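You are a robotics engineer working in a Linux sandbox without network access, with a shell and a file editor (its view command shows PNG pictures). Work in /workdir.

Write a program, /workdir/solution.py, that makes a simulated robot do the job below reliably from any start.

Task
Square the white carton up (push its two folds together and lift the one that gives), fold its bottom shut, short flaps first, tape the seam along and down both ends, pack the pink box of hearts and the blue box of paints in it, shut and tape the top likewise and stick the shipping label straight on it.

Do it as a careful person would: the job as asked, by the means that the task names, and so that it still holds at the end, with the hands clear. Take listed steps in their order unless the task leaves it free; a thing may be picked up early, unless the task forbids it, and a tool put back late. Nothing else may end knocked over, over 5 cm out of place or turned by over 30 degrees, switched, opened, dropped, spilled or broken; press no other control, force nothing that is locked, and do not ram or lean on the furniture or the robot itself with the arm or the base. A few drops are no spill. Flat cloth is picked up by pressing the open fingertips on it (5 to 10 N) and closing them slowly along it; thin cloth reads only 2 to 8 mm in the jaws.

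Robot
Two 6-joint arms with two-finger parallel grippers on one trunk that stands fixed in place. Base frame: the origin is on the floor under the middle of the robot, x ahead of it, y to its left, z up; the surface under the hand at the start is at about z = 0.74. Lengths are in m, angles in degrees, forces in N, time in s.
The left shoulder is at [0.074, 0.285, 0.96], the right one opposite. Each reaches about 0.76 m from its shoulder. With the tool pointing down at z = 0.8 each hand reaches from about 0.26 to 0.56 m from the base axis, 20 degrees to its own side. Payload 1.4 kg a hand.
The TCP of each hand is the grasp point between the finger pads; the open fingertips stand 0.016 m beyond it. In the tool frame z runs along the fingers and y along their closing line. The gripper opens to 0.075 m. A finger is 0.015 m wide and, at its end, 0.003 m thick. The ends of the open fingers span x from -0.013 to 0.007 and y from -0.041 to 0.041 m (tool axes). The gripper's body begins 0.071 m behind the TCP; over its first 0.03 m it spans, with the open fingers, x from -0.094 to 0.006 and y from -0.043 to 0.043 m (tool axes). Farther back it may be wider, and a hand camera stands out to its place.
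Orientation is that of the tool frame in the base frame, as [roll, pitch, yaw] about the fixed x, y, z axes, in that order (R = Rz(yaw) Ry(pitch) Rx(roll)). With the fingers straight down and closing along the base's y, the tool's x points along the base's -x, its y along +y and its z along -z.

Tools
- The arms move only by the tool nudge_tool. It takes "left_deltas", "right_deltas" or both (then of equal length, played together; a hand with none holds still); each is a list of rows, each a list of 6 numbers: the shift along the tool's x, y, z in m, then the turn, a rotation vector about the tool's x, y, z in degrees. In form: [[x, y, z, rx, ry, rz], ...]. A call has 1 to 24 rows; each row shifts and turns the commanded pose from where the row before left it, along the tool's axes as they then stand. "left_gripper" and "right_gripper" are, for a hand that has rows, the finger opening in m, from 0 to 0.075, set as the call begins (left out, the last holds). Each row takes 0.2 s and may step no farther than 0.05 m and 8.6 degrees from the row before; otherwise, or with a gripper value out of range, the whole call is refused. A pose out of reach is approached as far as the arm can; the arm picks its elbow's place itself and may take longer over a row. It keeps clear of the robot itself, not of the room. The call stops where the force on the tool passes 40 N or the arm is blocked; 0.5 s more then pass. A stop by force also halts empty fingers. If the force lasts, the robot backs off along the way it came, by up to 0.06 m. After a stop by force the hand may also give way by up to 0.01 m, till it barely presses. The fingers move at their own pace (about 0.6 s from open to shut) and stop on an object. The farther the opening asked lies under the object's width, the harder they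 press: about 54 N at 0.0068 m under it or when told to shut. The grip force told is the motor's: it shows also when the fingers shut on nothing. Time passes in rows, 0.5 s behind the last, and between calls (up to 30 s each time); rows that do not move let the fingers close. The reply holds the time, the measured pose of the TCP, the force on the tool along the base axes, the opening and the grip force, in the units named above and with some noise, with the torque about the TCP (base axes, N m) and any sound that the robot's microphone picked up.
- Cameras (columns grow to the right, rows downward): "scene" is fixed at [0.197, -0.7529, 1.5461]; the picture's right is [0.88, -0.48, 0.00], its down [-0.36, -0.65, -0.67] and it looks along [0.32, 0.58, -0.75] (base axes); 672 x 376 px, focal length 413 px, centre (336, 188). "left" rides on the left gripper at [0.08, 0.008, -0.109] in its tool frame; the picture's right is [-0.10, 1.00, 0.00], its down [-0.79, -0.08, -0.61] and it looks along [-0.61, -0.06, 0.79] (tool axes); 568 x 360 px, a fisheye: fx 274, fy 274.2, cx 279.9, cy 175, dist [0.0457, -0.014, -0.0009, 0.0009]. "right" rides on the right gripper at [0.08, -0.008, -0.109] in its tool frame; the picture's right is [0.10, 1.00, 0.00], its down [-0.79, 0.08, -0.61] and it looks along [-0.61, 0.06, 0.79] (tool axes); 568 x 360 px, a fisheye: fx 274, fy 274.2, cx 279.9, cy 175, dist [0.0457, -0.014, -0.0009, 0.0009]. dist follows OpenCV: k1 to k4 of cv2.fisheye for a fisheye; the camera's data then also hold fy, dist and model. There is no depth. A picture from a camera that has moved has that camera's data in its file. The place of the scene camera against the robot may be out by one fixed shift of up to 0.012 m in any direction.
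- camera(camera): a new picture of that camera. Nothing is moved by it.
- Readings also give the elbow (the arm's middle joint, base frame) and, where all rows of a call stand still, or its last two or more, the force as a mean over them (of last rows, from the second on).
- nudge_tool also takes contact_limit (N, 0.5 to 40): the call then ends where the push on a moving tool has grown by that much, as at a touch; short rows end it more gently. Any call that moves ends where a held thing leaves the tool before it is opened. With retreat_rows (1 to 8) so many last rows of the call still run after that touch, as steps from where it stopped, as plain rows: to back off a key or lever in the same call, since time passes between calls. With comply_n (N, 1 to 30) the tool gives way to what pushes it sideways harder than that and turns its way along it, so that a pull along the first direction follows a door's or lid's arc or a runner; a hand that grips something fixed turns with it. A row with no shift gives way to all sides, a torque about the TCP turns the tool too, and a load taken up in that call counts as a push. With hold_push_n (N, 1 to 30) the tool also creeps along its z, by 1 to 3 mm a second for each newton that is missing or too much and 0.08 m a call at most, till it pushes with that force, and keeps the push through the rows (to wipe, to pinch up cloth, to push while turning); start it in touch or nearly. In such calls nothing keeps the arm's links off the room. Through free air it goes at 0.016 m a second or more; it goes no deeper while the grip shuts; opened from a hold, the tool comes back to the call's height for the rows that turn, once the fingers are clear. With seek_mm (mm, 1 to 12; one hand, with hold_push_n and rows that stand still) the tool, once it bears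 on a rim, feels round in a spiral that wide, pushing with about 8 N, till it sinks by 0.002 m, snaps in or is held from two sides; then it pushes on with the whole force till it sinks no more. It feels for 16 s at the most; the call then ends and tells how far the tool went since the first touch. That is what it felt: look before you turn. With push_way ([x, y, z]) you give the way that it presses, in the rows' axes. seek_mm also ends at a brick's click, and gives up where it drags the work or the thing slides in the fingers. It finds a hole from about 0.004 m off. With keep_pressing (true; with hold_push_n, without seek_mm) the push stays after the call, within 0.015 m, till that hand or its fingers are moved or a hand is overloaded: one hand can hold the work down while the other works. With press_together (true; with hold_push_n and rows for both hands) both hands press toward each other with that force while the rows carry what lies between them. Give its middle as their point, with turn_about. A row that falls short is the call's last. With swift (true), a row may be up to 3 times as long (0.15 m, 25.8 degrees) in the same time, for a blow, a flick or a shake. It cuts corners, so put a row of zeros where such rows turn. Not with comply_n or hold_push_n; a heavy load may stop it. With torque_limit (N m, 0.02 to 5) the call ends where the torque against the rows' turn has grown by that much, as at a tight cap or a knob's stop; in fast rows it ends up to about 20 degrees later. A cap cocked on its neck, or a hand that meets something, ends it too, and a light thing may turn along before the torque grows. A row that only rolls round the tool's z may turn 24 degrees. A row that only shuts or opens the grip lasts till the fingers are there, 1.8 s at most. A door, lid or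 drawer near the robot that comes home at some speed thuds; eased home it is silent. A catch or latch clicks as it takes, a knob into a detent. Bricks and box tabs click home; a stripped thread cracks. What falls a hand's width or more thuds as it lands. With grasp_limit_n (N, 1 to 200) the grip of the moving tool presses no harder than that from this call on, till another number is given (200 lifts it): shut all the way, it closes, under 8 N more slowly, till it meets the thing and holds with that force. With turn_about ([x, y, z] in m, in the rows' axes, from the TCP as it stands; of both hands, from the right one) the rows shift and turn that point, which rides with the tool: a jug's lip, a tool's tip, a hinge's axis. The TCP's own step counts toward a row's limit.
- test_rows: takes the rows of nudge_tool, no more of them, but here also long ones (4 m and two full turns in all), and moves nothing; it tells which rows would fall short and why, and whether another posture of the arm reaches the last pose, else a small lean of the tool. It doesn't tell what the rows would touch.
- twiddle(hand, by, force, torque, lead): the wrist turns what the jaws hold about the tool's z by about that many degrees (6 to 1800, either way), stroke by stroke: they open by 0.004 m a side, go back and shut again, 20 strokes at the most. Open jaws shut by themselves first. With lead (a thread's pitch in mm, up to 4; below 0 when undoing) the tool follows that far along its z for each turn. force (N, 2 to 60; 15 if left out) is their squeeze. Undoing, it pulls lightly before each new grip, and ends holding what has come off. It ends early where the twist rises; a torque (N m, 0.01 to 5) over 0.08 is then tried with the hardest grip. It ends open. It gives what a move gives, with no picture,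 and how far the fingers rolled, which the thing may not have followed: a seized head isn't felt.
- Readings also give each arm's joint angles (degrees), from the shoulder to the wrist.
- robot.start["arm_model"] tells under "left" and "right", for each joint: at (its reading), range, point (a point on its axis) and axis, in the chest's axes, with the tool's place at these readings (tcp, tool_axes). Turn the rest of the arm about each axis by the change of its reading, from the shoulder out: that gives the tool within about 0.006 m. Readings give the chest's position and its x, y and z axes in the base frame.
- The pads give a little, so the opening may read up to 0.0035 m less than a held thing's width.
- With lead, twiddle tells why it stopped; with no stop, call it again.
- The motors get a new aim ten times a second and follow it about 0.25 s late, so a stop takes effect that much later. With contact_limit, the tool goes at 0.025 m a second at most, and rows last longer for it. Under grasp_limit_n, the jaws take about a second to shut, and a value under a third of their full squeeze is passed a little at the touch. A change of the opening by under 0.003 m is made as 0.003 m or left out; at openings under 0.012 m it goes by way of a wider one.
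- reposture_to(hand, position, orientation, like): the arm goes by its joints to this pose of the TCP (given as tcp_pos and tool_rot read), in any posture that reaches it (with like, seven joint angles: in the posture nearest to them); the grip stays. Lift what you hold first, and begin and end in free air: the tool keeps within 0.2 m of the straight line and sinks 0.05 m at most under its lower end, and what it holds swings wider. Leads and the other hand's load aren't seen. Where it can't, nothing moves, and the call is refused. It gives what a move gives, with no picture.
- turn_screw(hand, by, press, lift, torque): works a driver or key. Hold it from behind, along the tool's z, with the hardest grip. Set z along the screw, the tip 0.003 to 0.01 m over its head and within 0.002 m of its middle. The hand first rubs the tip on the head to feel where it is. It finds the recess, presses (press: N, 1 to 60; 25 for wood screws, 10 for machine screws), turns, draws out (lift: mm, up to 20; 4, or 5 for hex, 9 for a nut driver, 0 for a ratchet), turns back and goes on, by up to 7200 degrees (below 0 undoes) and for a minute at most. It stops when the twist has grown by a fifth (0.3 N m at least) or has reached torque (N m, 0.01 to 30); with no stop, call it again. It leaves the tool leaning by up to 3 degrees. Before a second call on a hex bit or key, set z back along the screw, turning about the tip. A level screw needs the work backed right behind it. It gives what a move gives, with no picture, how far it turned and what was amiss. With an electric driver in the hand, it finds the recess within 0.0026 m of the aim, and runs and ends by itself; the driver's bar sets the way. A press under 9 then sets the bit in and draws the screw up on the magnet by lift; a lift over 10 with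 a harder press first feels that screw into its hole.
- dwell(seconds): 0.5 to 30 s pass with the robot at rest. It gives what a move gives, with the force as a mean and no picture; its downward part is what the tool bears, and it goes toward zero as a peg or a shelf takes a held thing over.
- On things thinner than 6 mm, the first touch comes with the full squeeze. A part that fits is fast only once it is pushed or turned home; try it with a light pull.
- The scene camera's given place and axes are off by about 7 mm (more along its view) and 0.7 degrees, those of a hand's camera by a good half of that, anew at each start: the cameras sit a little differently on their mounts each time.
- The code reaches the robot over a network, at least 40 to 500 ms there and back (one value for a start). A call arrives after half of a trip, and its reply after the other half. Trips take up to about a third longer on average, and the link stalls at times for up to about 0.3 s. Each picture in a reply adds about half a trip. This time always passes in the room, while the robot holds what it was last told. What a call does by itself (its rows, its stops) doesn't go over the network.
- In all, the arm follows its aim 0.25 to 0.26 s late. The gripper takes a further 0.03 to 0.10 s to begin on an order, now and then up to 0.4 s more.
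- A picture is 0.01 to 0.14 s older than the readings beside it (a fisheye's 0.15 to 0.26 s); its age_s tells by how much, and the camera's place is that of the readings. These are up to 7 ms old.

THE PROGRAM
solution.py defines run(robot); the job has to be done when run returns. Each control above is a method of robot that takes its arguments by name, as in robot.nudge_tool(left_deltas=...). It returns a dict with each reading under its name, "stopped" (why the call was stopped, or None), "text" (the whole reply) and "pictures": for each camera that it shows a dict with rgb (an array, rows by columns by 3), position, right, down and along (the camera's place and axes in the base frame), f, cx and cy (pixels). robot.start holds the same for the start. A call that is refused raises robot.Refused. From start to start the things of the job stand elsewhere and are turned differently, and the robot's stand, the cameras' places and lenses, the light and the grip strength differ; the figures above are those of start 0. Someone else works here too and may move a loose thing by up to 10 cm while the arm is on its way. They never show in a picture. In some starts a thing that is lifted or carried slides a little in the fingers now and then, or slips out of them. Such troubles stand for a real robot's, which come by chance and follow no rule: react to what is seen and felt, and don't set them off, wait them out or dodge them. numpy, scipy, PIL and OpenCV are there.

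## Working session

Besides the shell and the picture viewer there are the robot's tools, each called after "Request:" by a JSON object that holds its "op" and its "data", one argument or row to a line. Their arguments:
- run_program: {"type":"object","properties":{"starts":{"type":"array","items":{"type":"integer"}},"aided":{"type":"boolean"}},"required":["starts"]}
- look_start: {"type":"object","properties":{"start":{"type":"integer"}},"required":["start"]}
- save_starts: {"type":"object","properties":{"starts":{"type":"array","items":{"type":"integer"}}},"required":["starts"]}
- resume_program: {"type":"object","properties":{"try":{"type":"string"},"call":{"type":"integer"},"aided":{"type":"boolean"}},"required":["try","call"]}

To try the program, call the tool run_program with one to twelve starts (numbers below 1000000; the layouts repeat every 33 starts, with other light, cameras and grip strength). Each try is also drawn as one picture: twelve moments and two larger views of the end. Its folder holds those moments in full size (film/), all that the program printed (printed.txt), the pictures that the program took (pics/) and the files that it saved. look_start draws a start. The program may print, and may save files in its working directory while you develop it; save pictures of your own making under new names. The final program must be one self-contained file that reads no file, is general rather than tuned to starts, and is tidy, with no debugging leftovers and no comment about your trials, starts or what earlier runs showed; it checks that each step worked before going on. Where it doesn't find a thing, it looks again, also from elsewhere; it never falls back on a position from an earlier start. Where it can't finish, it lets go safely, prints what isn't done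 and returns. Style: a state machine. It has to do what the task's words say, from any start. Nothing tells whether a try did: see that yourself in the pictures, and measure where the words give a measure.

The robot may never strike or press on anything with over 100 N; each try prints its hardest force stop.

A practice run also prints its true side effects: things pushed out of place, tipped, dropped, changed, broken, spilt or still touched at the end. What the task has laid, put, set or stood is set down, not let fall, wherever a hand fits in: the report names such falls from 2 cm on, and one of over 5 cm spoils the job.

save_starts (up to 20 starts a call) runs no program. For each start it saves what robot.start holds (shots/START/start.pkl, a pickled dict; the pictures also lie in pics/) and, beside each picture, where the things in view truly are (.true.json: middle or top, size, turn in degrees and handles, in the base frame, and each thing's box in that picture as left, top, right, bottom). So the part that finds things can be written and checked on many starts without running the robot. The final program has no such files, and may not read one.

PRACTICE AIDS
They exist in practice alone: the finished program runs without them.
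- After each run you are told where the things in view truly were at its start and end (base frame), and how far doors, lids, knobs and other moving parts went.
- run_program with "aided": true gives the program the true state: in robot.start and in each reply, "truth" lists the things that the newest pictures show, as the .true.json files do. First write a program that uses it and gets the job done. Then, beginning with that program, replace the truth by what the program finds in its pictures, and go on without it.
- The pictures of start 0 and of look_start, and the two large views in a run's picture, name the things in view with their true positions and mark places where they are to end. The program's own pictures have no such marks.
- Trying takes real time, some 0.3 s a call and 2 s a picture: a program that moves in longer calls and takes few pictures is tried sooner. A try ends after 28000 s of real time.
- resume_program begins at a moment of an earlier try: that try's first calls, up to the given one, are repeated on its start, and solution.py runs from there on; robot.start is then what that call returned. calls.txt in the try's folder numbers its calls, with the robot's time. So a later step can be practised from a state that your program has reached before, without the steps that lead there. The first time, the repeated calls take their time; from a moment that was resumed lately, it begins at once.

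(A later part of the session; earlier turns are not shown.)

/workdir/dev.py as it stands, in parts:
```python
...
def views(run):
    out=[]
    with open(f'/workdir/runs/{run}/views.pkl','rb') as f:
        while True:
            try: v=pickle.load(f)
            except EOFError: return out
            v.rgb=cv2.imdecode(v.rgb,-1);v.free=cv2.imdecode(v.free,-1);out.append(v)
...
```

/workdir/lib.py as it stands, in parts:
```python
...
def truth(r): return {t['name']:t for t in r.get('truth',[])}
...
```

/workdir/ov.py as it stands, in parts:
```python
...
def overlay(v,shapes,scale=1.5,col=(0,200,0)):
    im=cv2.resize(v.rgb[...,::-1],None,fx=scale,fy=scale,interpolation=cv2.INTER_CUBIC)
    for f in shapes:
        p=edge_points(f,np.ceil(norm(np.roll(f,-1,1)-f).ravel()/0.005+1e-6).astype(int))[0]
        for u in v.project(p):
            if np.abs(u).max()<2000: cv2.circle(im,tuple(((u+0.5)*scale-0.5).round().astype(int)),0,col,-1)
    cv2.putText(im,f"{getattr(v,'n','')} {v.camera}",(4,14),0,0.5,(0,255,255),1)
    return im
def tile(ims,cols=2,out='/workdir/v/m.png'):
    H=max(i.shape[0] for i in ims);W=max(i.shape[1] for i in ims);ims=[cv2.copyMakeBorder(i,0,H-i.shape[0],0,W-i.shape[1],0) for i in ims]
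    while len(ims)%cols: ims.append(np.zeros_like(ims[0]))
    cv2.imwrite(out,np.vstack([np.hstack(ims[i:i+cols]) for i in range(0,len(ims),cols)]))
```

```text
The label is turned by 0 degrees and lies 0.003 m from its goal.
The job is done.

start 73: the program ran to its end; ended at 1554 s after 725 calls; force stops 0; side effects: none; picture: runs/106_start73/film.png
truly, at the start (base frame, m): white carton middle [0.374, -0.249, 0.742], turned -64.0 degrees; pink box of hearts middle [0.434, -0.015, 0.76], turned 98.0 degrees; white carton inside top [0.334, -0.269, 0.813], turned -64.0 degrees; blue box of paints middle [0.421, 0.135, 0.757], turned 21.0 degrees; shipping label middle [0.606, 0.067, 0.815], turned -114.0 degrees; white carton left bottom flap middle [0.287, -0.259, 0.748], turned to 0.0 degrees (shut 90.0, open 0.0); white carton left wall middle [0.361, -0.222, 0.748], turned to 2.0 degrees (shut 90.0, open 0.0); white carton front bottom flap middle [0.297, -0.288, 0.742], turned to 0.0 degrees (shut 90.0, open 0.0); white carton left top flap middle [0.434, -0.186, 0.748], turned to 0.0 degrees (shut 90.0, open 0.0); white carton front top flap middle [0.451, -0.211, 0.742], turned to 0.0 degrees (shut 90.0, open 0.0); white carton back bottom flap middle [0.359, -0.413, 0.751], turned to 0.0 degrees (shut 90.0, open 0.0); white carton back wall middle [0.436, -0.375, 0.751], turned to 178.0 degrees (shut 90.0, open 0.0); white carton back top flap middle [0.514, -0.336, 0.751], turned to 0.0 degrees (shut 90.0, open 0.0); red tape gun middle [0.453, -0.576, 0.769], turned 31.0 degrees
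truly, at the end (base frame, m): white carton middle [0.519, -0.082, 0.792], turned -87.0 degrees; shipping label middle [0.416, -0.084, 0.845], turned -177.0 degrees; white carton right top flap middle [0.451, -0.152, 0.839], turned to 89.8 degrees (shut 90.0, open 0.0); white carton right wall middle [0.452, -0.188, 0.792], turned to 89.8 degrees (shut 90.0, open 0.0); white carton back top flap middle [0.411, -0.088, 0.843], turned to 90.1 degrees (shut 90.0, open 0.0); white carton back wall middle [0.376, -0.089, 0.792], turned to 90.2 degrees (shut 90.0, open 0.0); white carton front top flap middle [0.484, -0.084, 0.843], turned to 90.1 degrees (shut 90.0, open 0.0); red tape gun middle [0.458, -0.575, 0.769], turned 32.0 degrees; white carton left top flap middle [0.444, -0.02, 0.839], turned to 89.8 degrees (shut 90.0, open 0.0); white carton left wall middle [0.443, 0.016, 0.792], turned to 89.8 degrees (shut 90.0, open 0.0); label feeder middle [0.637, 0.054, 0.777], turned -114.0 degrees; carton leaflet middle [0.774, -0.298, 0.873], turned -98.0 degrees
truly, parts that move: white carton left bottom flap turns from 90 (shut) to 0 (open) degrees: 0 at the start, 0 to 112.9 on the way, 89.7 at the end; white carton left wall turns from 90 (shut) to 0 (open) degrees: 2 at the start, 2 to 135 on the way, 89.8 at the end; white carton front bottom flap turns from 90 (shut) to 0 (open) degrees: 0 at the start, -1.7 to 90.3 on the way, 90.1 at the end; white carton left top flap turns from 90 (shut) to 0 (open) degrees: 0 at the start, -1 to 102.9 on the way, 89.8 at the end; white carton front top flap turns from 90 (shut) to 0 (open) degrees: 0 at the start, -0.8 to 90.3 on the way, 90.1 at the end; white carton back bottom flap turns from 90 (shut) to 0 (open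) degrees: 0 at the start, -2.5 to 90.3 on the way, 90 at the end; white carton back wall turns from 90 (shut) to 0 (open) degrees: 178 at the start, 45 to 178 on the way, 90.2 at the end; white carton back top flap turns from 90 (shut) to 0 (open) degrees: 0 at the start, 0 to 90.3 on the way, 90.1 at the end
Tape at the bottom, on the right wall, the seam and the left wall: [0.061 0.199 0.058] m
Tape at the top, on the right wall, the seam and the left wall: [0.08  0.199 0.08 ] m
The label is turned by 1 degrees and lies 0.003 m from its goal.
The job is done.

start 74: the program ran to its end; ended at 1842 s after 828 calls; force stops 0; side effects: none; picture: runs/106_start74/film.png
truly, at the start (base frame, m): white carton middle [0.48, -0.112, 0.742], turned -86.0 degrees; pink box of hearts middle [0.478, 0.11, 0.76], turned -106.0 degrees; white carton inside top [0.436, -0.115, 0.813], turned -86.0 degrees; blue box of paints middle [0.486, 0.293, 0.757], turned -135.0 degrees; shipping label middle [0.637, 0.17, 0.815], turned -90.0 degrees; white carton front bottom flap middle [0.394, -0.118, 0.742], turned to 0.0 degrees (shut 90.0, open 0.0); white carton back bottom flap middle [0.404, -0.257, 0.751], turned to 0.0 degrees (shut 90.0, open 0.0); white carton left bottom flap middle [0.396, -0.088, 0.748], turned to 0.0 degrees (shut 90.0, open 0.0); white carton left wall middle [0.478, -0.081, 0.748], turned to 2.0 degrees (shut 90.0, open 0.0); white carton back wall middle [0.49, -0.251, 0.751], turned to 178.0 degrees (shut 90.0, open 0.0); white carton left top flap middle [0.56, -0.075, 0.748], turned to 0.0 degrees (shut 90.0, open 0.0); white carton front top flap middle [0.566, -0.105, 0.742], turned to 0.0 degrees (shut 90.0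, open 0.0); white carton back top flap middle [0.577, -0.245, 0.751], turned to 0.0 degrees (shut 90.0, open 0.0); label feeder middle [0.67, 0.17, 0.777], turned -90.0 degrees; red tape gun middle [0.508, -0.456, 0.769], turned 10.0 degrees
truly, at the end (base frame, m): shipping label middle [0.416, -0.082, 0.845], turned -173.0 degrees; white carton right top flap middle [0.448, -0.145, 0.839], turned to 89.7 degrees (shut 90.0, open 0.0); white carton right wall middle [0.451, -0.181, 0.792], turned to 90.0 degrees (shut 90.0, open 0.0); white carton back top flap middle [0.405, -0.083, 0.843], turned to 90.0 degrees (shut 90.0, open 0.0); red tape gun middle [0.508, -0.456, 0.769], turned 10.0 degrees; white carton back wall middle [0.369, -0.087, 0.792], turned to 90.0 degrees (shut 90.0, open 0.0); white carton front top flap middle [0.477, -0.076, 0.843], turned to 90.0 degrees (shut 90.0, open 0.0); label feeder middle [0.67, 0.17, 0.777], turned -90.0 degrees
truly, parts that move: white carton front bottom flap turns from 90 (shut) to 0 (open) degrees: 0 at the start, -3.1 to 90.3 on the way, 90 at the end; white carton back bottom flap turns from 90 (shut) to 0 (open) degrees: 0 at the start, -2.6 to 90.3 on the way, 90 at the end; white carton left bottom flap turns from 90 (shut) to 0 (open) degrees: 0 at the start, 0 to 111.7 on the way, 89.7 at the end; white carton left wall turns from 90 (shut) to 0 (open) degrees: 2 at the start, 2 to 135 on the way, 90 at the end; white carton back wall turns from 90 (shut) to 0 (open) degrees: 178 at the start, 45 to 178 on the way, 90 at the end; white carton left top flap turns from 90 (shut) to 0 (open) degrees: 0 at the start, -2 to 102.9 on the way, 89.7 at the end; white carton front top flap turns from 90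 (shut) to 0 (open) degrees: 0 at the start, -0.9 to 90.4 on the way, 90 at the end; white carton back top flap turns from 90 (shut) to 0 (open) degrees: 0 at the start, -0.6 to 90.3 on the way, 90 at the end
Tape at the bottom, on the right wall, the seam and the left wall: [0.058 0.199 0.059] m
Tape at the top, on the right wall, the seam and the left wall: [0.005 0.155 0.08 ] m
tape: the gun slipped out of the hand
fetch_gun: the gun is not seen under the hand
Tape at the top, on the right wall, the seam and the left wall: [0.    0.155 0.08 ] m
Tape at the top, on the right wall, the seam and the left wall: [0.08  0.199 0.08 ] m
The label is turned by 1 degrees and lies 0.003 m from its goal.
The job is done.

start 75: the program ran to its end; ended at 1465 s after 667 calls; force stops 0; side effects: none; picture: runs/106_start75/film.png
truly, at the start (base frame, m): pink box of hearts middle [0.503, 0.27, 0.76], turned 41.0 degrees; white carton inside top [0.473, -0.012, 0.813], turned -112.0 degrees; blue box of paints middle [0.37, 0.251, 0.757], turned -12.0 degrees; shipping label middle [0.655, 0.244, 0.815], turned -65.0 degrees; white carton back bottom flap middle [0.382, -0.126, 0.751], turned to 0.0 degrees (shut 90.0, open 0.0); white carton right bottom flap middle [0.374, -0.155, 0.744], turned to -0.0 degrees (shut 90.0, open 0.0); white carton back wall middle [0.461, -0.158, 0.751], turned to 178.0 degrees (shut 90.0, open 0.0); white carton right wall middle [0.45, -0.186, 0.744], turned to 2.0 degrees (shut 90.0, open 0.0); white carton front bottom flap middle [0.434, 0.004, 0.742], turned to 0.0 degrees (shut 90.0, open 0.0); white carton left bottom flap middle [0.449, 0.03, 0.748], turned to 0.0 degrees (shut 90.0, open 0.0);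 white carton left wall middle [0.526, -0.001, 0.748], turned to 2.0 degrees (shut 90.0, open 0.0); white carton back top flap middle [0.541, -0.191, 0.751], turned to 0.0 degrees (shut 90.0, open 0.0); white carton right top flap middle [0.526, -0.217, 0.744], turned to -0.0 degrees (shut 90.0, open 0.0); white carton front top flap middle [0.594, -0.061, 0.742], turned to 0.0 degrees (shut 90.0, open 0.0); white carton left top flap middle [0.602, -0.032, 0.748], turned to 0.0 degrees (shut 90.0, open 0.0); label feeder middle [0.685, 0.258, 0.777], turned -65.0 degrees
truly, at the end (base frame, m): white carton middle [0.519, -0.063, 0.792], turned -86.0 degrees; shipping label middle [0.419, -0.065, 0.845], turned -176.0 degrees; white carton right top flap middle [0.451, -0.136, 0.839], turned to 89.7 degrees (shut 90.0, open 0.0); white carton right wall middle [0.454, -0.171, 0.792], turned to 88.2 degrees (shut 90.0, open 0.0); red tape gun middle [0.519, -0.447, 0.769], turned 6.0 degrees; white carton back top flap middle [0.412, -0.074, 0.843], turned to 90.0 degrees (shut 90.0, open 0.0); white carton back wall middle [0.376, -0.076, 0.792], turned to 91.8 degrees (shut 90.0, open 0.0); white carton front top flap middle [0.484, -0.065, 0.843], turned to 90.0 degrees (shut 90.0, open 0.0); label feeder middle [0.685, 0.258, 0.777], turned -65.0 degrees
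truly, parts that move: white carton back bottom flap turns from 90 (shut) to 0 (open) degrees: 0 at the start, -2.5 to 90.3 on the way, 90 at the end; white carton right bottom flap turns from 90 (shut) to 0 (open) degrees: -0 at the start, -0 to 123.7 on the way, 89.7 at the end; white carton back wall turns from 90 (shut) to 0 (open) degrees: 178 at the start, 45 to 178 on the way, 91.8 at the end; white carton right wall turns from 90 (shut) to 0 (open) degrees: 2 at the start, 2 to 135 on the way, 88.2 at the end; white carton front bottom flap turns from 90 (shut) to 0 (open) degrees: 0 at the start, -6.6 to 90.3 on the way, 90 at the end; white carton left bottom flap turns from 90 (shut) to 0 (open) degrees: 0 at the start, 0 to 112 on the way, 89.7 at the end; white carton left wall turns from 90 (shut) to 0 (open) degrees: 2 at the start, 2 to 135 on the way, 88.2 at the end; white carton back top flap turns from 90 (shut) to 0 (open) degrees: 0 at the start, -2.1 to 90.3 on the way, 90 at the end
Tape at the bottom, on the right wall, the seam and the left wall: [0.061 0.199 0.058] m
Tape at the top, on the right wall, the seam and the left wall: [0.08  0.199 0.08 ] m
The label is turned by -1 degrees and lies 0.005 m from its goal.
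The job is done.

start 76: the program ran to its end; ended at 1300 s after 590 calls; force stops 0; side effects: none; picture: runs/106_start76/film.png
truly, at the start (base frame, m): pink box of hearts middle [0.481, 0.165, 0.76], turned 110.0 degrees; white carton inside top [0.44, -0.052, 0.813], turned -108.0 degrees; blue box of paints middle [0.437, 0.323, 0.757], turned -134.0 degrees; shipping label middle [0.705, 0.196, 0.815], turned -57.0 degrees; white carton back bottom flap middle [0.358, -0.173, 0.751], turned to 0.0 degrees (shut 90.0, open 0.0); white carton front bottom flap middle [0.401, -0.039, 0.742], turned to 0.0 degrees (shut 90.0, open 0.0); white carton left bottom flap middle [0.413, -0.012, 0.748], turned to 0.0 degrees (shut 90.0, open 0.0); white carton back wall middle [0.44, -0.199, 0.751], turned to 178.0 degrees (shut 90.0, open 0.0); white carton right wall middle [0.431, -0.228, 0.744], turned to 2.0 degrees (shut 90.0, open 0.0); white carton left wall middle [0.492, -0.037, 0.748], turned to 2.0 degrees (shut 90.0, open 0.0); white carton back top flap middle [0.523, -0.225, 0.751], turned to 0.0 degrees (shut 90.0, open 0.0); white carton right top flap middle [0.51, -0.252, 0.744], turned to -0.0 degrees (shut 90.0, open 0.0); white carton front top flap middle [0.565, -0.092, 0.742], turned to 0.0 degrees (shut 90.0, open 0.0); white carton left top flap middle [0.571, -0.062, 0.748], turned to 0.0 degrees (shut 90.0, open 0.0); label feeder middle [0.732, 0.213, 0.777], turned -57.0 degrees
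truly, at the end (base frame, m): shipping label middle [0.428, -0.084, 0.845], turned -177.0 degrees; white carton right top flap middle [0.461, -0.146, 0.839], turned to 89.7 degrees (shut 90.0, open 0.0); white carton right wall middle [0.463, -0.182, 0.792], turned to 89.2 degrees (shut 90.0, open 0.0); white carton back top flap middle [0.422, -0.083, 0.843], turned to 90.1 degrees (shut 90.0, open 0.0); red tape gun middle [0.558, -0.424, 0.769], turned -3.0 degrees; white carton back wall middle [0.386, -0.084, 0.792], turned to 90.8 degrees (shut 90.0, open 0.0); white carton front top flap middle [0.494, -0.077, 0.843], turned to 90.1 degrees (shut 90.0, open 0.0); label feeder middle [0.732, 0.213, 0.777], turned -57.0 degrees
truly, parts that move: white carton back bottom flap turns from 90 (shut) to 0 (open) degrees: 0 at the start, -1.5 to 90.3 on the way, 90 at the end; white carton front bottom flap turns from 90 (shut) to 0 (open) degrees: 0 at the start, -2.9 to 90.3 on the way, 90.1 at the end; white carton left bottom flap turns from 90 (shut) to 0 (open) degrees: 0 at the start, 0 to 112.8 on the way, 89.7 at the end; white carton back wall turns from 90 (shut) to 0 (open) degrees: 178 at the start, 45 to 178 on the way, 90.8 at the end; white carton right wall turns from 90 (shut) to 0 (open) degrees: 2 at the start, 2 to 135 on the way, 89.2 at the end; white carton left wall turns from 90 (shut) to 0 (open) degrees: 2 at the start, 2 to 135 on the way, 89.2 at the end; white carton back top flap turns from 90 (shut) to 0 (open) degrees: 0 at the start, -0.1 to 90.3 on the way, 90.1 at the end; white carton right top flap turns from 90 (shut) to 0 (open) degrees: -0 at the start, -0 to 102.9 on the way, 89.7 at the end
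Tape at the bottom, on the right wall, the seam and the left wall: [0.061 0.199 0.059] m
Tape at the top, on the right wall, the seam and the left wall: [0.08  0.199 0.08 ] m
The label is turned by 0 degrees and lies 0.002 m from its goal.
The job is done.

start 77: the program ran to its end; ended at 1117 s after 598 calls; force stops 0; side effects: none; picture: runs/106_start77/film.png
truly, at the start (base frame, m): white carton middle [0.353, -0.032, 0.742], turned -75.0 degrees; pink box of hearts middle [0.33, 0.167, 0.76], turned 158.0 degrees; white carton inside top [0.31, -0.044, 0.813], turned -75.0 degrees; blue box of paints middle [0.413, 0.393, 0.757], turned 32.0 degrees; shipping label middle [0.542, 0.226, 0.815], turned -62.0 degrees; white carton left bottom flap middle [0.266, -0.024, 0.748], turned to 0.0 degrees (shut 90.0, open 0.0); white carton front bottom flap middle [0.269, -0.054, 0.742], turned to 0.0 degrees (shut 90.0, open 0.0); white carton left wall middle [0.345, -0.003, 0.748], turned to 2.0 degrees (shut 90.0, open 0.0); white carton left top flap middle [0.425, 0.018, 0.748], turned to 0.0 degrees (shut 90.0, open 0.0); white carton front top flap middle [0.436, -0.01, 0.742], turned to 0.0 degrees (shut 90.0, open 0.0); white carton back bottom flap middle [0.305, -0.19, 0.751], turned to 0.0 degrees (shut 90.0, open 0.0); white carton back wall middle [0.389, -0.168, 0.751], turned to 178.0 degrees (shut 90.0, open 0.0); label feeder middle [0.571, 0.241, 0.777], turned -62.0 degrees; white carton back top flap middle [0.472, -0.146, 0.751], turned to 0.0 degrees (shut 90.0, open 0.0)
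truly, at the end (base frame, m): white carton middle [0.517, -0.067, 0.792], turned -86.0 degrees; shipping label middle [0.416, -0.073, 0.845], turned -176.0 degrees; white carton right top flap middle [0.45, -0.138, 0.839], turned to 89.8 degrees (shut 90.0, open 0.0); white carton right wall middle [0.452, -0.173, 0.792], turned to 89.9 degrees (shut 90.0, open 0.0); red tape gun middle [0.516, -0.353, 0.769], turned 21.0 degrees; white carton back top flap middle [0.409, -0.074, 0.843], turned to 90.1 degrees (shut 90.0, open 0.0); white carton back wall middle [0.373, -0.077, 0.792], turned to 90.1 degrees (shut 90.0, open 0.0); label feeder middle [0.571, 0.241, 0.777], turned -62.0 degrees; white carton front top flap middle [0.481, -0.069, 0.843], turned to 90.1 degrees (shut 90.0, open 0.0)
truly, parts that move: white carton left bottom flap turns from 90 (shut) to 0 (open) degrees: 0 at the start, 0 to 125.7 on the way, 89.7 at the end; white carton front bottom flap turns from 90 (shut) to 0 (open) degrees: 0 at the start, -0.2 to 90.4 on the way, 90.1 at the end; white carton left wall turns from 90 (shut) to 0 (open) degrees: 2 at the start, 2 to 135.1 on the way, 89.9 at the end; white carton left top flap turns from 90 (shut) to 0 (open) degrees: 0 at the start, -0.8 to 102.8 on the way, 89.8 at the end; white carton front top flap turns from 90 (shut) to 0 (open) degrees: 0 at the start, -1 to 90.3 on the way, 90.1 at the end; white carton back bottom flap turns from 90 (shut) to 0 (open) degrees: 0 at the start, -0.3 to 90.3 on the way, 89.9 at the end; white carton back wall turns from 90 (shut) to 0 (open) degrees: 178 at the start, 45 to 178 on the way, 90.1 at the end; white carton back top flap turns from 90 (shut) to 0 (open) degrees: 0 at the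 start, -0.4 to 90.3 on the way, 90.1 at the end
Tape at the bottom, on the right wall, the seam and the left wall: [0.059 0.199 0.058] m
Tape at the top, on the right wall, the seam and the left wall: [0.08  0.199 0.08 ] m
The label is turned by -1 degrees and lies 0.003 m from its goal.
The job is done.

start 78: the program ran to its end; ended at 1333 s after 514 calls; force stops 0; side effects: none; picture: runs/106_start78/film.png
truly, at the start (base frame, m): white carton middle [0.441, -0.147, 0.742], turned -89.0 degrees; pink box of hearts middle [0.426, 0.098, 0.76], turned 147.0 degrees; white carton inside top [0.396, -0.148, 0.813], turned -89.0 degrees; blue box of paints middle [0.35, 0.244, 0.757], turned -14.0 degrees; shipping label middle [0.584, 0.172, 0.815], turned -76.0 degrees; white carton left bottom flap middle [0.358, -0.118, 0.748], turned to 0.0 degrees (shut 90.0, open 0.0); white carton front bottom flap middle [0.354, -0.148, 0.742], turned to 0.0 degrees (shut 90.0, open 0.0); white carton left wall middle [0.44, -0.117, 0.748], turned to 2.0 degrees (shut 90.0, open 0.0); white carton back bottom flap middle [0.357, -0.288, 0.751], turned to 0.0 degrees (shut 90.0, open 0.0); white carton right bottom flap middle [0.361, -0.318, 0.744], turned to -0.0 degrees (shut 90.0, open 0.0); white carton back wall middle [0.443, -0.287, 0.751], turned to 178.0 degrees (shut 90.0, open 0.0); white carton left top flap middle [0.522, -0.115, 0.748], turned to 0.0 degrees (shut 90.0, open 0.0); white carton front top flap middle [0.527, -0.145, 0.742], turned to 0.0 degrees (shut 90.0, open 0.0); white carton right wall middle [0.443, -0.317, 0.744], turned to 2.0 degrees (shut 90.0, open 0.0); label feeder middle [0.616, 0.18, 0.777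], turned -76.0 degrees; white carton back top flap middle [0.529, -0.285, 0.751], turned to 0.0 degrees (shut 90.0, open 0.0)
truly, at the end (base frame, m): white carton middle [0.371, -0.273, 0.861], turned -88.0 degrees; pink box of hearts middle [0.409, 0.355, 0.76], turned 36.0 degrees; white carton inside top [0.442, -0.27, 0.906], turned -88.0 degrees; blue box of paints middle [0.306, 0.339, 0.757], turned -162.0 degrees; shipping label middle [0.584, 0.172, 0.815], turned -76.0 degrees; white carton back bottom flap middle [0.478, -0.27, 0.912], turned to 90.0 degrees (shut 90.0, open 0.0); white carton right bottom flap middle [0.445, -0.337, 0.908], turned to 90.0 degrees (shut 90.0, open 0.0); white carton back wall middle [0.514, -0.269, 0.861], turned to 90.5 degrees (shut 90.0, open 0.0); white carton left bottom flap middle [0.44, -0.205, 0.908], turned to 90.0 degrees (shut 90.0, open 0.0); white carton front bottom flap middle [0.406, -0.272, 0.912], turned to 90.3 degrees (shut 90.0, open 0.0); white carton right wall middle [0.446, -0.373, 0.861], turned to 89.5 degrees (shut 90.0, open 0.0); white carton left wall middle [0.439, -0.169, 0.861], turned to 89.5 degrees (shut 90.0, open 0.0); white carton back top flap middle [0.514, -0.269, 0.775], turned to 0.8 degrees (shut 90.0, open 0.0); white carton right top flap middle [0.446, -0.372, 0.779], turned to 0.1 degrees (shut 90.0, open 0.0); red tape gun middle [0.489, -0.007, 0.789], turned 108.0 degrees; white carton left top flap middle [0.439, -0.169, 0.779], turned to -0.1 degrees (shut 90.0, open 0.0)
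truly, parts that move: white carton left bottom flap turns from 90 (shut) to 0 (open) degrees: 0 at the start, 0 to 112.1 on the way, 90 at the end; white carton front bottom flap turns from 90 (shut) to 0 (open) degrees: 0 at the start, -4 to 90.3 on the way, 90.3 at the end; white carton left wall turns from 90 (shut) to 0 (open) degrees: 2 at the start, 2 to 135 on the way, 89.5 at the end; white carton back bottom flap turns from 90 (shut) to 0 (open) degrees: 0 at the start, -1.5 to 90.3 on the way, 90 at the end; white carton right bottom flap turns from 90 (shut) to 0 (open) degrees: -0 at the start, -0 to 124.9 on the way, 90 at the end; white carton back wall turns from 90 (shut) to 0 (open) degrees: 178 at the start, 45 to 178 on the way, 90.5 at the end; white carton left top flap turns from 90 (shut) to 0 (open) degrees: 0 at the start, -0.1 to 0 on the way, -0.1 at the end; white carton front top flap turns from 90 (shut) to 0 (open) degrees: 0 at the start, -0.4 to 2.3 on the way, 0.8 at the end
tape: the gun slipped out of the hand
recover: the carton is not as expected
recover: the carton is not as expected
recover: the carton is not as expected
recover: the carton is not as expected
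recover: the carton is not as expected
recover: the gun was not found
fetch_gun: the gun is not seen under the hand
```

```bash
cd /workdir; grep -n "==\|!!" runs/106_start67/log.txt | tail -22 | cut -c1-160; n=$(grep -n "SETBACK" runs/106_start67/log.txt | head -1 | cut -d: -f1); sed -n "$((n-22)),$((n+30))p" runs/106_start67/log.txt | cut -c1-230
```

```text
244:== #202 360s press_long_flaps
257:== #214 385s close_carton
259:== #214 385s take_gun
282:== #233 424s take_gun
303:!! SETBACK Slipped the gun slipped out of the hand [('take_gun', 2820), ('take', 1952), ('pick', 1741), ('seize', 1758), ('go', 1724), ('move', 543), ('afte
304:== #251 455s recover
347:!! SETBACK Setback the gun was not found [('recover', 2937), ('take_stock', 1493), ('find_fallen_gun', 1510)]
348:== #280 549s recover
390:!! SETBACK Setback the gun was not found [('recover', 2937), ('take_stock', 1493), ('find_fallen_gun', 1510)]
391:== #307 641s recover
432:!! SETBACK Setback the gun was not found [('recover', 2937), ('take_stock', 1493), ('find_fallen_gun', 1510)]
433:== #335 729s recover
475:!! SETBACK Setback the gun was not found [('recover', 2937), ('take_stock', 1493), ('find_fallen_gun', 1510)]
476:== #363 818s recover
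517:!! SETBACK Setback the gun was not found [('recover', 2937), ('take_stock', 1493), ('find_fallen_gun', 1510)]
518:== #389 908s give_up
519:== #389 908s recover
560:!! SETBACK Setback the gun was not found [('recover', 2937), ('take_stock', 1493), ('find_fallen_gun', 1510)]
561:== #415 997s recover
602:!! SETBACK Setback the gun was not found [('recover', 2937), ('take_stock', 1493), ('find_fallen_gun', 1510)]
603:== #442 1089s recover
644:!! SETBACK Setback the gun was not found [('recover', 2937), ('take_stock', 1493), ('find_fallen_gun', 1510)]
   fit red sr s1.00 [301, -540, 65] +- [0.6, 1.1, 0.6]
== #233 424s take_gun
#234 428s take_gun/clasp:2426 r e[0 -2 1] 0d F[0 0 0] R2 g60 BW=90 Bb=46 Fb=48 Rb=86 |367 -69 861 y-87 t90
#235 433s take_gun/clasp:2427 l e[-2 -1 -1] 0d F[0 1 1] R6 g75 BW=90 Bb=46 Fb=48 Lb=87 Rb=86 |367 -69 861 y-87 t90
#236 434s take_gun/clasp:2428 l e[-2 0 -8] 1d F[0 1 1] R5 g75 BW=90 Bb=46 Fb=48 Lb=87 Rb=86 |367 -69 861 y-87 t90
#237 435s take_gun/clasp:2428 l e[0 -1 -3] 0d F[0 1 1] R3 g75 BW=90 Bb=46 Fb=48 Lb=87 Rb=86 |367 -69 861 y-87 t90
#238 437s take_gun/clasp:2429 l e[-3 2 1] 1d F[0 1 -2] R6 g75 BW=90 Bb=61 Fb=54 Lb=88 Rb=88 |368 -69 861 y-87 t90
#239 438s take_gun/clasp:2431 l e[0 0 3] 0d F[0 1 -5] R7 g60 L44/3 BW=90 Bb=72 Fb=70 Lb=88 Rb=88 |369 -69 861 y-87 t90
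#240 440s take_gun/clasp:2431 l e[1 -1 2] 0d F[-1 1 -8] R10 g44 L61/4 BW=90 Bb=89 Fb=89 Lb=90 Rb=90 |369 -69 861 y-87 t90
#241 441s take_gun/clasp:2432 l e[1 -1 5] 0d F[0 1 -11] R13 g44 L79/7 BW=90 Bb=90 Fb=90 Lb=90 Rb=90 |369 -69 861 y-87 t90
#242 442s take_gun/clasp:2432 l e[1 0 5] 0d F[-1 1 -13] R13 g44 L78/6 BW=90 Bb=90 Fb=90 Lb=90 Rb=90 |369 -69 861 y-87 t90
#243 447s hover/hover:1745 r e[-1 2 -2] 0d F[0 0 1] R1 g60 BW=90 Bb=90 Fb=90 Lb=90 Rb=90 |369 -69 861 y-87 t90
#244 pic scene find/pictures:1573
#245 pic left find/pictures:1573
#246 pic right find/pictures:1573
   fit red slr s0.90 [301, -541, 64] +- [0.6, 1.0, 0.4]
   fit red slr s0.88 [301, -541, 64] +- [0.6, 1.0, 0.4]
#247 450s seize/go:1724 r e[0 3 -2] 1d F[0 0 1] R1 g60 BW=90 Bb=90 Fb=90 Lb=90 Rb=90 Bt=2 |369 -69 861 y-87 t90
#248 451s seize/go:1724 r e[-1 0 -1] 0d F[0 0 2] R1 g60 BW=90 Bb=90 Fb=90 Lb=90 Rb=90 Bt=2 |369 -69 861 y-87 t90
#249 452s seize/go:1724 r e[3 -1 3] 0d F[0 0 1] R2 g60 BW=90 Bb=90 Fb=90 Lb=90 Rb=90 Bt=2 |369 -69 861 y-87 t90
#250 453s pick/seize:1752 r e[2 -1 3] 0d F[0 -1 0] R1 g22 BW=90 Bb=90 Fb=90 Lb=90 Rb=90 Bt=2 |369 -69 861 y-87 t90
#251 455s seize/go:1724 r e[0 3 5] 1d F[2 -1 -10] R1 g0 H[45 0 45][-49 14 56] BW=90 Bb=88 Fb=88 Lb=90 Rb=90 Bt=2 |369 -69 861 y-87 t90 >> ['stopped in row 4 (right hand): the held thing left the tool; the commanded pose is now the
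!! SETBACK Slipped the gun slipped out of the hand [('take_gun', 2820), ('take', 1952), ('pick', 1741), ('seize', 1758), ('go', 1724), ('move', 543), ('after_stop', 562)]
== #251 455s recover
#252 457s recover/draw_back:592 l e[3 -3 3] 1d F[0 0 -1] R3 g44 r e[0 1 0] 0d F[0 0 0] R0 g24 BW=90 Bb=78 Fb=80 Lb=89 Rb=89 Bt=2 |370 -69 861 y-87 t90
#253 459s draw_back/step_clear:609 l e[2 1 -8] 1d F[-1 1 2] R2 g44 BW=90 Bb=52 Fb=52 Lb=87 Rb=87 |369 -56 861 y-88 t90
#254 460s draw_back/step_clear:609 l e[0 2 -4] 1d F[0 0 2] R2 g44 BW=90 Bb=52 Fb=52 Lb=87 Rb=87 |369 -56 861 y-88 t90
#255 465s recover:2936 l e[-3 3 1] 1d F[1 -1 -1] R3 g44 r e[0 0 2] 0d F[1 0 -1] R2 g24 BW=90 Bb=52 Fb=52 Lb=87 Rb=87 |369 -56 861 y-88 t90
#256 pic scene recover/take_stock:1487
#258 472s take_stock/look_again:1577 l e[1 2 -3] 1d F[0 0 1] R3 g75 BW=90 Bb=52 Fb=52 Lb=87 Rb=87 |369 -56 861 y-88 t90
#259 pic left take_stock/look_again:1578
#260 474s take_stock/look_again:1577 r e[-1 -1 -1] 1d F[0 1 0] R2 g75 BW=90 Bb=52 Fb=52 Lb=87 Rb=87 |369 -56 861 y-88 t90
#261 pic right take_stock/look_again:1578
   fit card slr s0.52 [442, -54, -89, 90, 9, 2, -1, 1] +- [0.4, 0.5, 0.2, 0.5]
   fit card slr s0.53 [442, -53, -89, 90, 9, 59, -2, -1] +- [0.4, 0.5, 0.2, 0.5]
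   fit card slr s0.67 [443, -53, -89, 90, 59, 60, -1, 49] +- [0.4, 0.5, 0.2, 0.4]
   fit card slr s0.82 [443, -54, -89, 90, 86, 85, 52, 49] +- [0.3, 0.5, 0.2, 0.4]
   fit card slr s0.81 [443, -53, -89, 90, 88, 90, 51, 49] +- [0.3, 0.5, 0.2, 0.4]
   fit card slr s0.79 [443, -53, -89, 90, 90, 90, 85, 55] +- [0.3, 0.5, 0.2, 0.5]
#262 pic scene take_stock/find_fallen_gun:1500
#264 484s find_fallen_gun/look_again:1577 l e[0 1 -5] 2d F[0 0 1] R6 g75 BW=90 Bb=52 Fb=52 Lb=87 Rb=87 |369 -56 861 y-88 t90
#265 pic left find_fallen_gun/look_again:1578
#266 488s find_fallen_gun/look_again:1577 r e[0 -2 0] 1d F[0 0 0] R1 g75 BW=90 Bb=52 Fb=52 Lb=87 Rb=87 |369 -56 861 y-88 t90
#267 pic right find_fallen_gun/look_again:1578
#268 496s find_fallen_gun/look_again:1577 r e[1 0 -2] 0d F[-1 0 1] R4 g75 BW=90 Bb=52 Fb=52 Lb=87 Rb=87 |369 -56 861 y-88 t90
#269 pic right find_fallen_gun/look_again:1578
   fit red and grey rlsr s0.17 [616, -240, 0, 39, -2, 180] +- [1.4, 1.5, 0.0, 0.9]
   fit red and grey rlsr s0.19 [614, -230, 0, 31, -6, 175] +- [1.5, 1.6, 0.0, 1.1]
#270 503s find_fallen_gun/look_again:1577 l e[1 4 -4] 1d F[0 -1 1] R5 g75 BW=90 Bb=52 Fb=52 Lb=87 Rb=87 |369 -56 861 y-88 t90
#271 pic left find_fallen_gun/look_again:1578
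   fit red and grey rlsrl s0.20 [610, -235, 0, 27, -3, 179] +- [1.1, 1.2, 0.0, 0.8]
   fit red and grey rlsrl s0.22 [597, -233, 0, 32, 5, 167] +- [1.3, 1.4, 0.0, 0.9]
#272 512s find_fallen_gun/look_again:1577 r e[0 -1 3] 0d F[1 0 0] R3 g75 BW=90 Bb=52 Fb=52 Lb=87 Rb=87 |369 -56 861 y-88 t90
```

View /workdir/runs/106_start67/film.png

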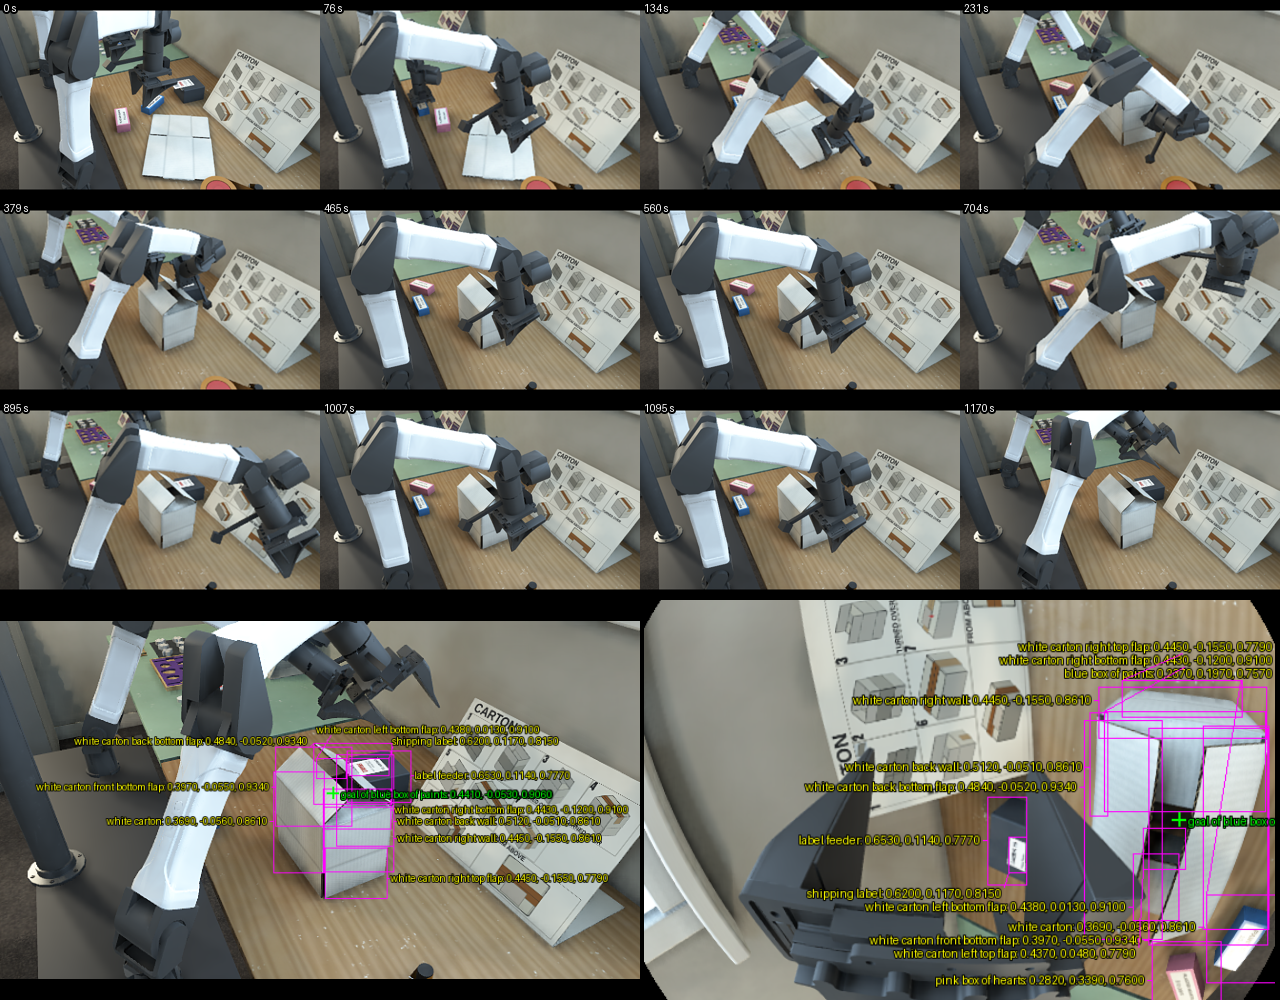

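```bash
cd /workdir && cat > /tmp/v.py <<'E'
import sys; sys.path.insert(0,'/workdir')
from ov import *
run=sys.argv[1];N=list(map(int,sys.argv[2:]))
V=[v for v in views(run) if v.n in N]
tile([overlay(v,[],0.8 if v.camera!='scene' else 0.72) for v in V],3,'/workdir/v/a.png')
for v in V:
    t=v.truth.get('red tape gun');print(v.n,v.camera,v.position,t and (t['centre'],t['yaw'],t['tilt']))
E
cp /tmp/v.py pv.py; python3 pv.py 106_start67 262 265 267 269 271 273; grep -n "def search_fallen_gun" -B22 -A48 src/e_things.py
```

```text
262 scene [ 0.08  -0.744  1.43 ] ([0.317, -0.503, 0.769], 63.0, 0)
265 left [0.334 0.057 1.179] None
267 right [ 0.488 -0.472  1.148] ([0.317, -0.503, 0.769], 63.0, 0)
269 right [ 0.381 -0.121  1.209] None
271 left [0.456 0.096 1.187] None
273 right [ 0.334 -0.265  1.112] ([0.317, -0.503, 0.769], 63.0, 0)
107-    R = Rotation.from_euler('ZYX', state[..., 3:], degrees=True).as_matrix()
108-    return state[..., :3] + (TABLE - (R[..., 2, :] @ GUN_HULL.T).min(-1))[..., None] * Z, R
109-
110-
111-def gun_colours(states, views, images):
112-    """For handle, hub, side plate and roll at these states: how much of their colour shows in images of red,
113-    tape and grey, and how much of them is in view."""
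114-    ring = np.array([heading(angle) for angle in range(0, 360, 60)])
115-    points = np.vstack([np.linspace(-0.088 * X, 0.012 * X, 6), GUN_ROLL + 0.026 * Z + 0.022 * ring,
116-                        np.linspace(vec(0.025, 0.02, -0.029), vec(0.16, -0.016, -0.029), 6), GUN_ROLL + 0.046 * ring, GUN_ROLLER])
117-    p, R = gun_pose(states)
118-    points, total, weight = points @ np.swapaxes(R, 1, 2) + p[:, None], 0, 1.0
119-    for view, image in zip(views, images):
120-        red, tape, grey, free = np.moveaxis(view.sample(image, view.project(points)), -1, 0)
121-        above, below = (np.clip(3 * side * (unit(view.position - p) * R[:, :, 2]).sum(1), 0, 1)[:, None] for side in (1, -1))
122-        shown = free * np.repeat(np.c_[np.full(len(p), 1.5), above, below, np.full(len(p), 0.7)], (6, 6, 6, 7), 1)
123-        roll = np.maximum(tape, above * red + below * grey)
124-        total += (shown * np.c_[red[:, :12], grey[:, 12:18], roll[:, 18:]]).sum(1)
125-        weight += shown.sum(1)
126-    return total, weight
127-
128-
129:def search_fallen_gun(views, bases, reach, rests):
130-    """The gun's likeliest state round some base points (x, y, height over the table), after its score."""
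131-    random = np.random.default_rng(0)
132-    sharp = [np.dstack([*(likeness(view, colour) for colour in ('red', 'tape', 'white')), np.float32(view.free)])
133-             for view in views]
134-    kinds = vec(*((*base, bearing, *rest) for base, bearing, rest in product(bases, range(0, 360, 45), rests)))[:, None]
135-    states = kinds + random.uniform(-1, 1, (len(kinds), 1200, 6)) * vec(reach, reach, 0, 23, 0, 0)
136-    for scale in 0.8 ** np.arange(12):
137-        images = [cv2.GaussianBlur(image, (0, 0), 2 + 9 * scale ** 2) for image in sharp]
138-        states[..., 2] = np.abs(states[..., 2])
139-        shown, in_view = np.moveaxis([gun_colours(each, views, images) for each in states], 1, 0)
140-        unsteady = np.tanh(norm((states - kinds) / vec(np.inf, np.inf, 0.03, np.inf, 30, 30)))
141-        scores = (shown - 0.4 * (1 - scale) * in_view) / len(views) - 0.8 * unsteady
142-        best = np.take_along_axis(states, np.argsort(-scores)[:, :6, None], 1)
143-        jitter = scale * random.normal(size=(len(kinds), 150, 6)) * vec(0.02, 0.02, 0.003, 14, 6, 8)
144-        states = np.hstack([best, np.repeat(best, 25, 1) + jitter])
145-    return scores.max(), best[scores.max(1).argmax(), 0]
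146-
147-
148-def fallen_gun_shape(faces, state):
149-    p, R = gun_pose(state)
150-    return p + faces @ R.T
151-
152-
153-def refit_fallen_gun(views, state):
154-    """Fits the gun's outline from a rough state, or, unless that fits plainly better, from the nearest way to rest."""
155-    resting = np.r_[state[:2], state[2] * (state[2] > 0.06), state[3], GUN_RESTS[norm(wrap(GUN_RESTS - state[4:])).argmin()]]
156-    p, R = gun_pose(state)
157-    above = vec(*(unit(view.position - p) @ R[:, 2] for view in views))
158-    faces, colour = (GUN_FACES, 'red') if above.sum() > 0 else (GUN_UNDERSIDE, 'red and grey')
159-    views = [view for view, same_side in zip(views, above * np.sign(above.sum())) if same_side > -0.1]
160-    fits = [fit(partial(fallen_gun_shape, faces), guess, (0.012, 0.012, loose / 1000, 8, loose, loose), views, colour)
161-            for guess, loose in ((resting, 1), (state, 8))]
162-    return fits[int(fits[1].support > fits[0].support + 0.08)]
163-
164-
165-def label_shape(place):
166-    return posed(box_faces((*-LABEL[:2] / 2, LABEL_HEIGHT), (*LABEL[:2] / 2, LABEL_HEIGHT))[-1:], place)
167-
168-
169-def find_label(views, allowed, last):
170-    """The label on its feeder: its middle, and the bearing from its free end into the feeder."""
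171-    def surround(along, across):
172-        return within(along - FEEDER_BEHIND_LABEL, across, *FEEDER[1::-1]) - 2.0 * within(along, across, *LABEL[:2])
173-
174-    layers = [('white', LABEL_HEIGHT, rectangle(*LABEL[:2])), ('dark', LABEL_HEIGHT, surround)]
175-    guess = search(views, layers, 0.12, allowed, range(-75, 76, 5))
176-    return best_fit(label_shape, [guess, last], (0.008, 0.008, 6), views, 'white')
177-
```

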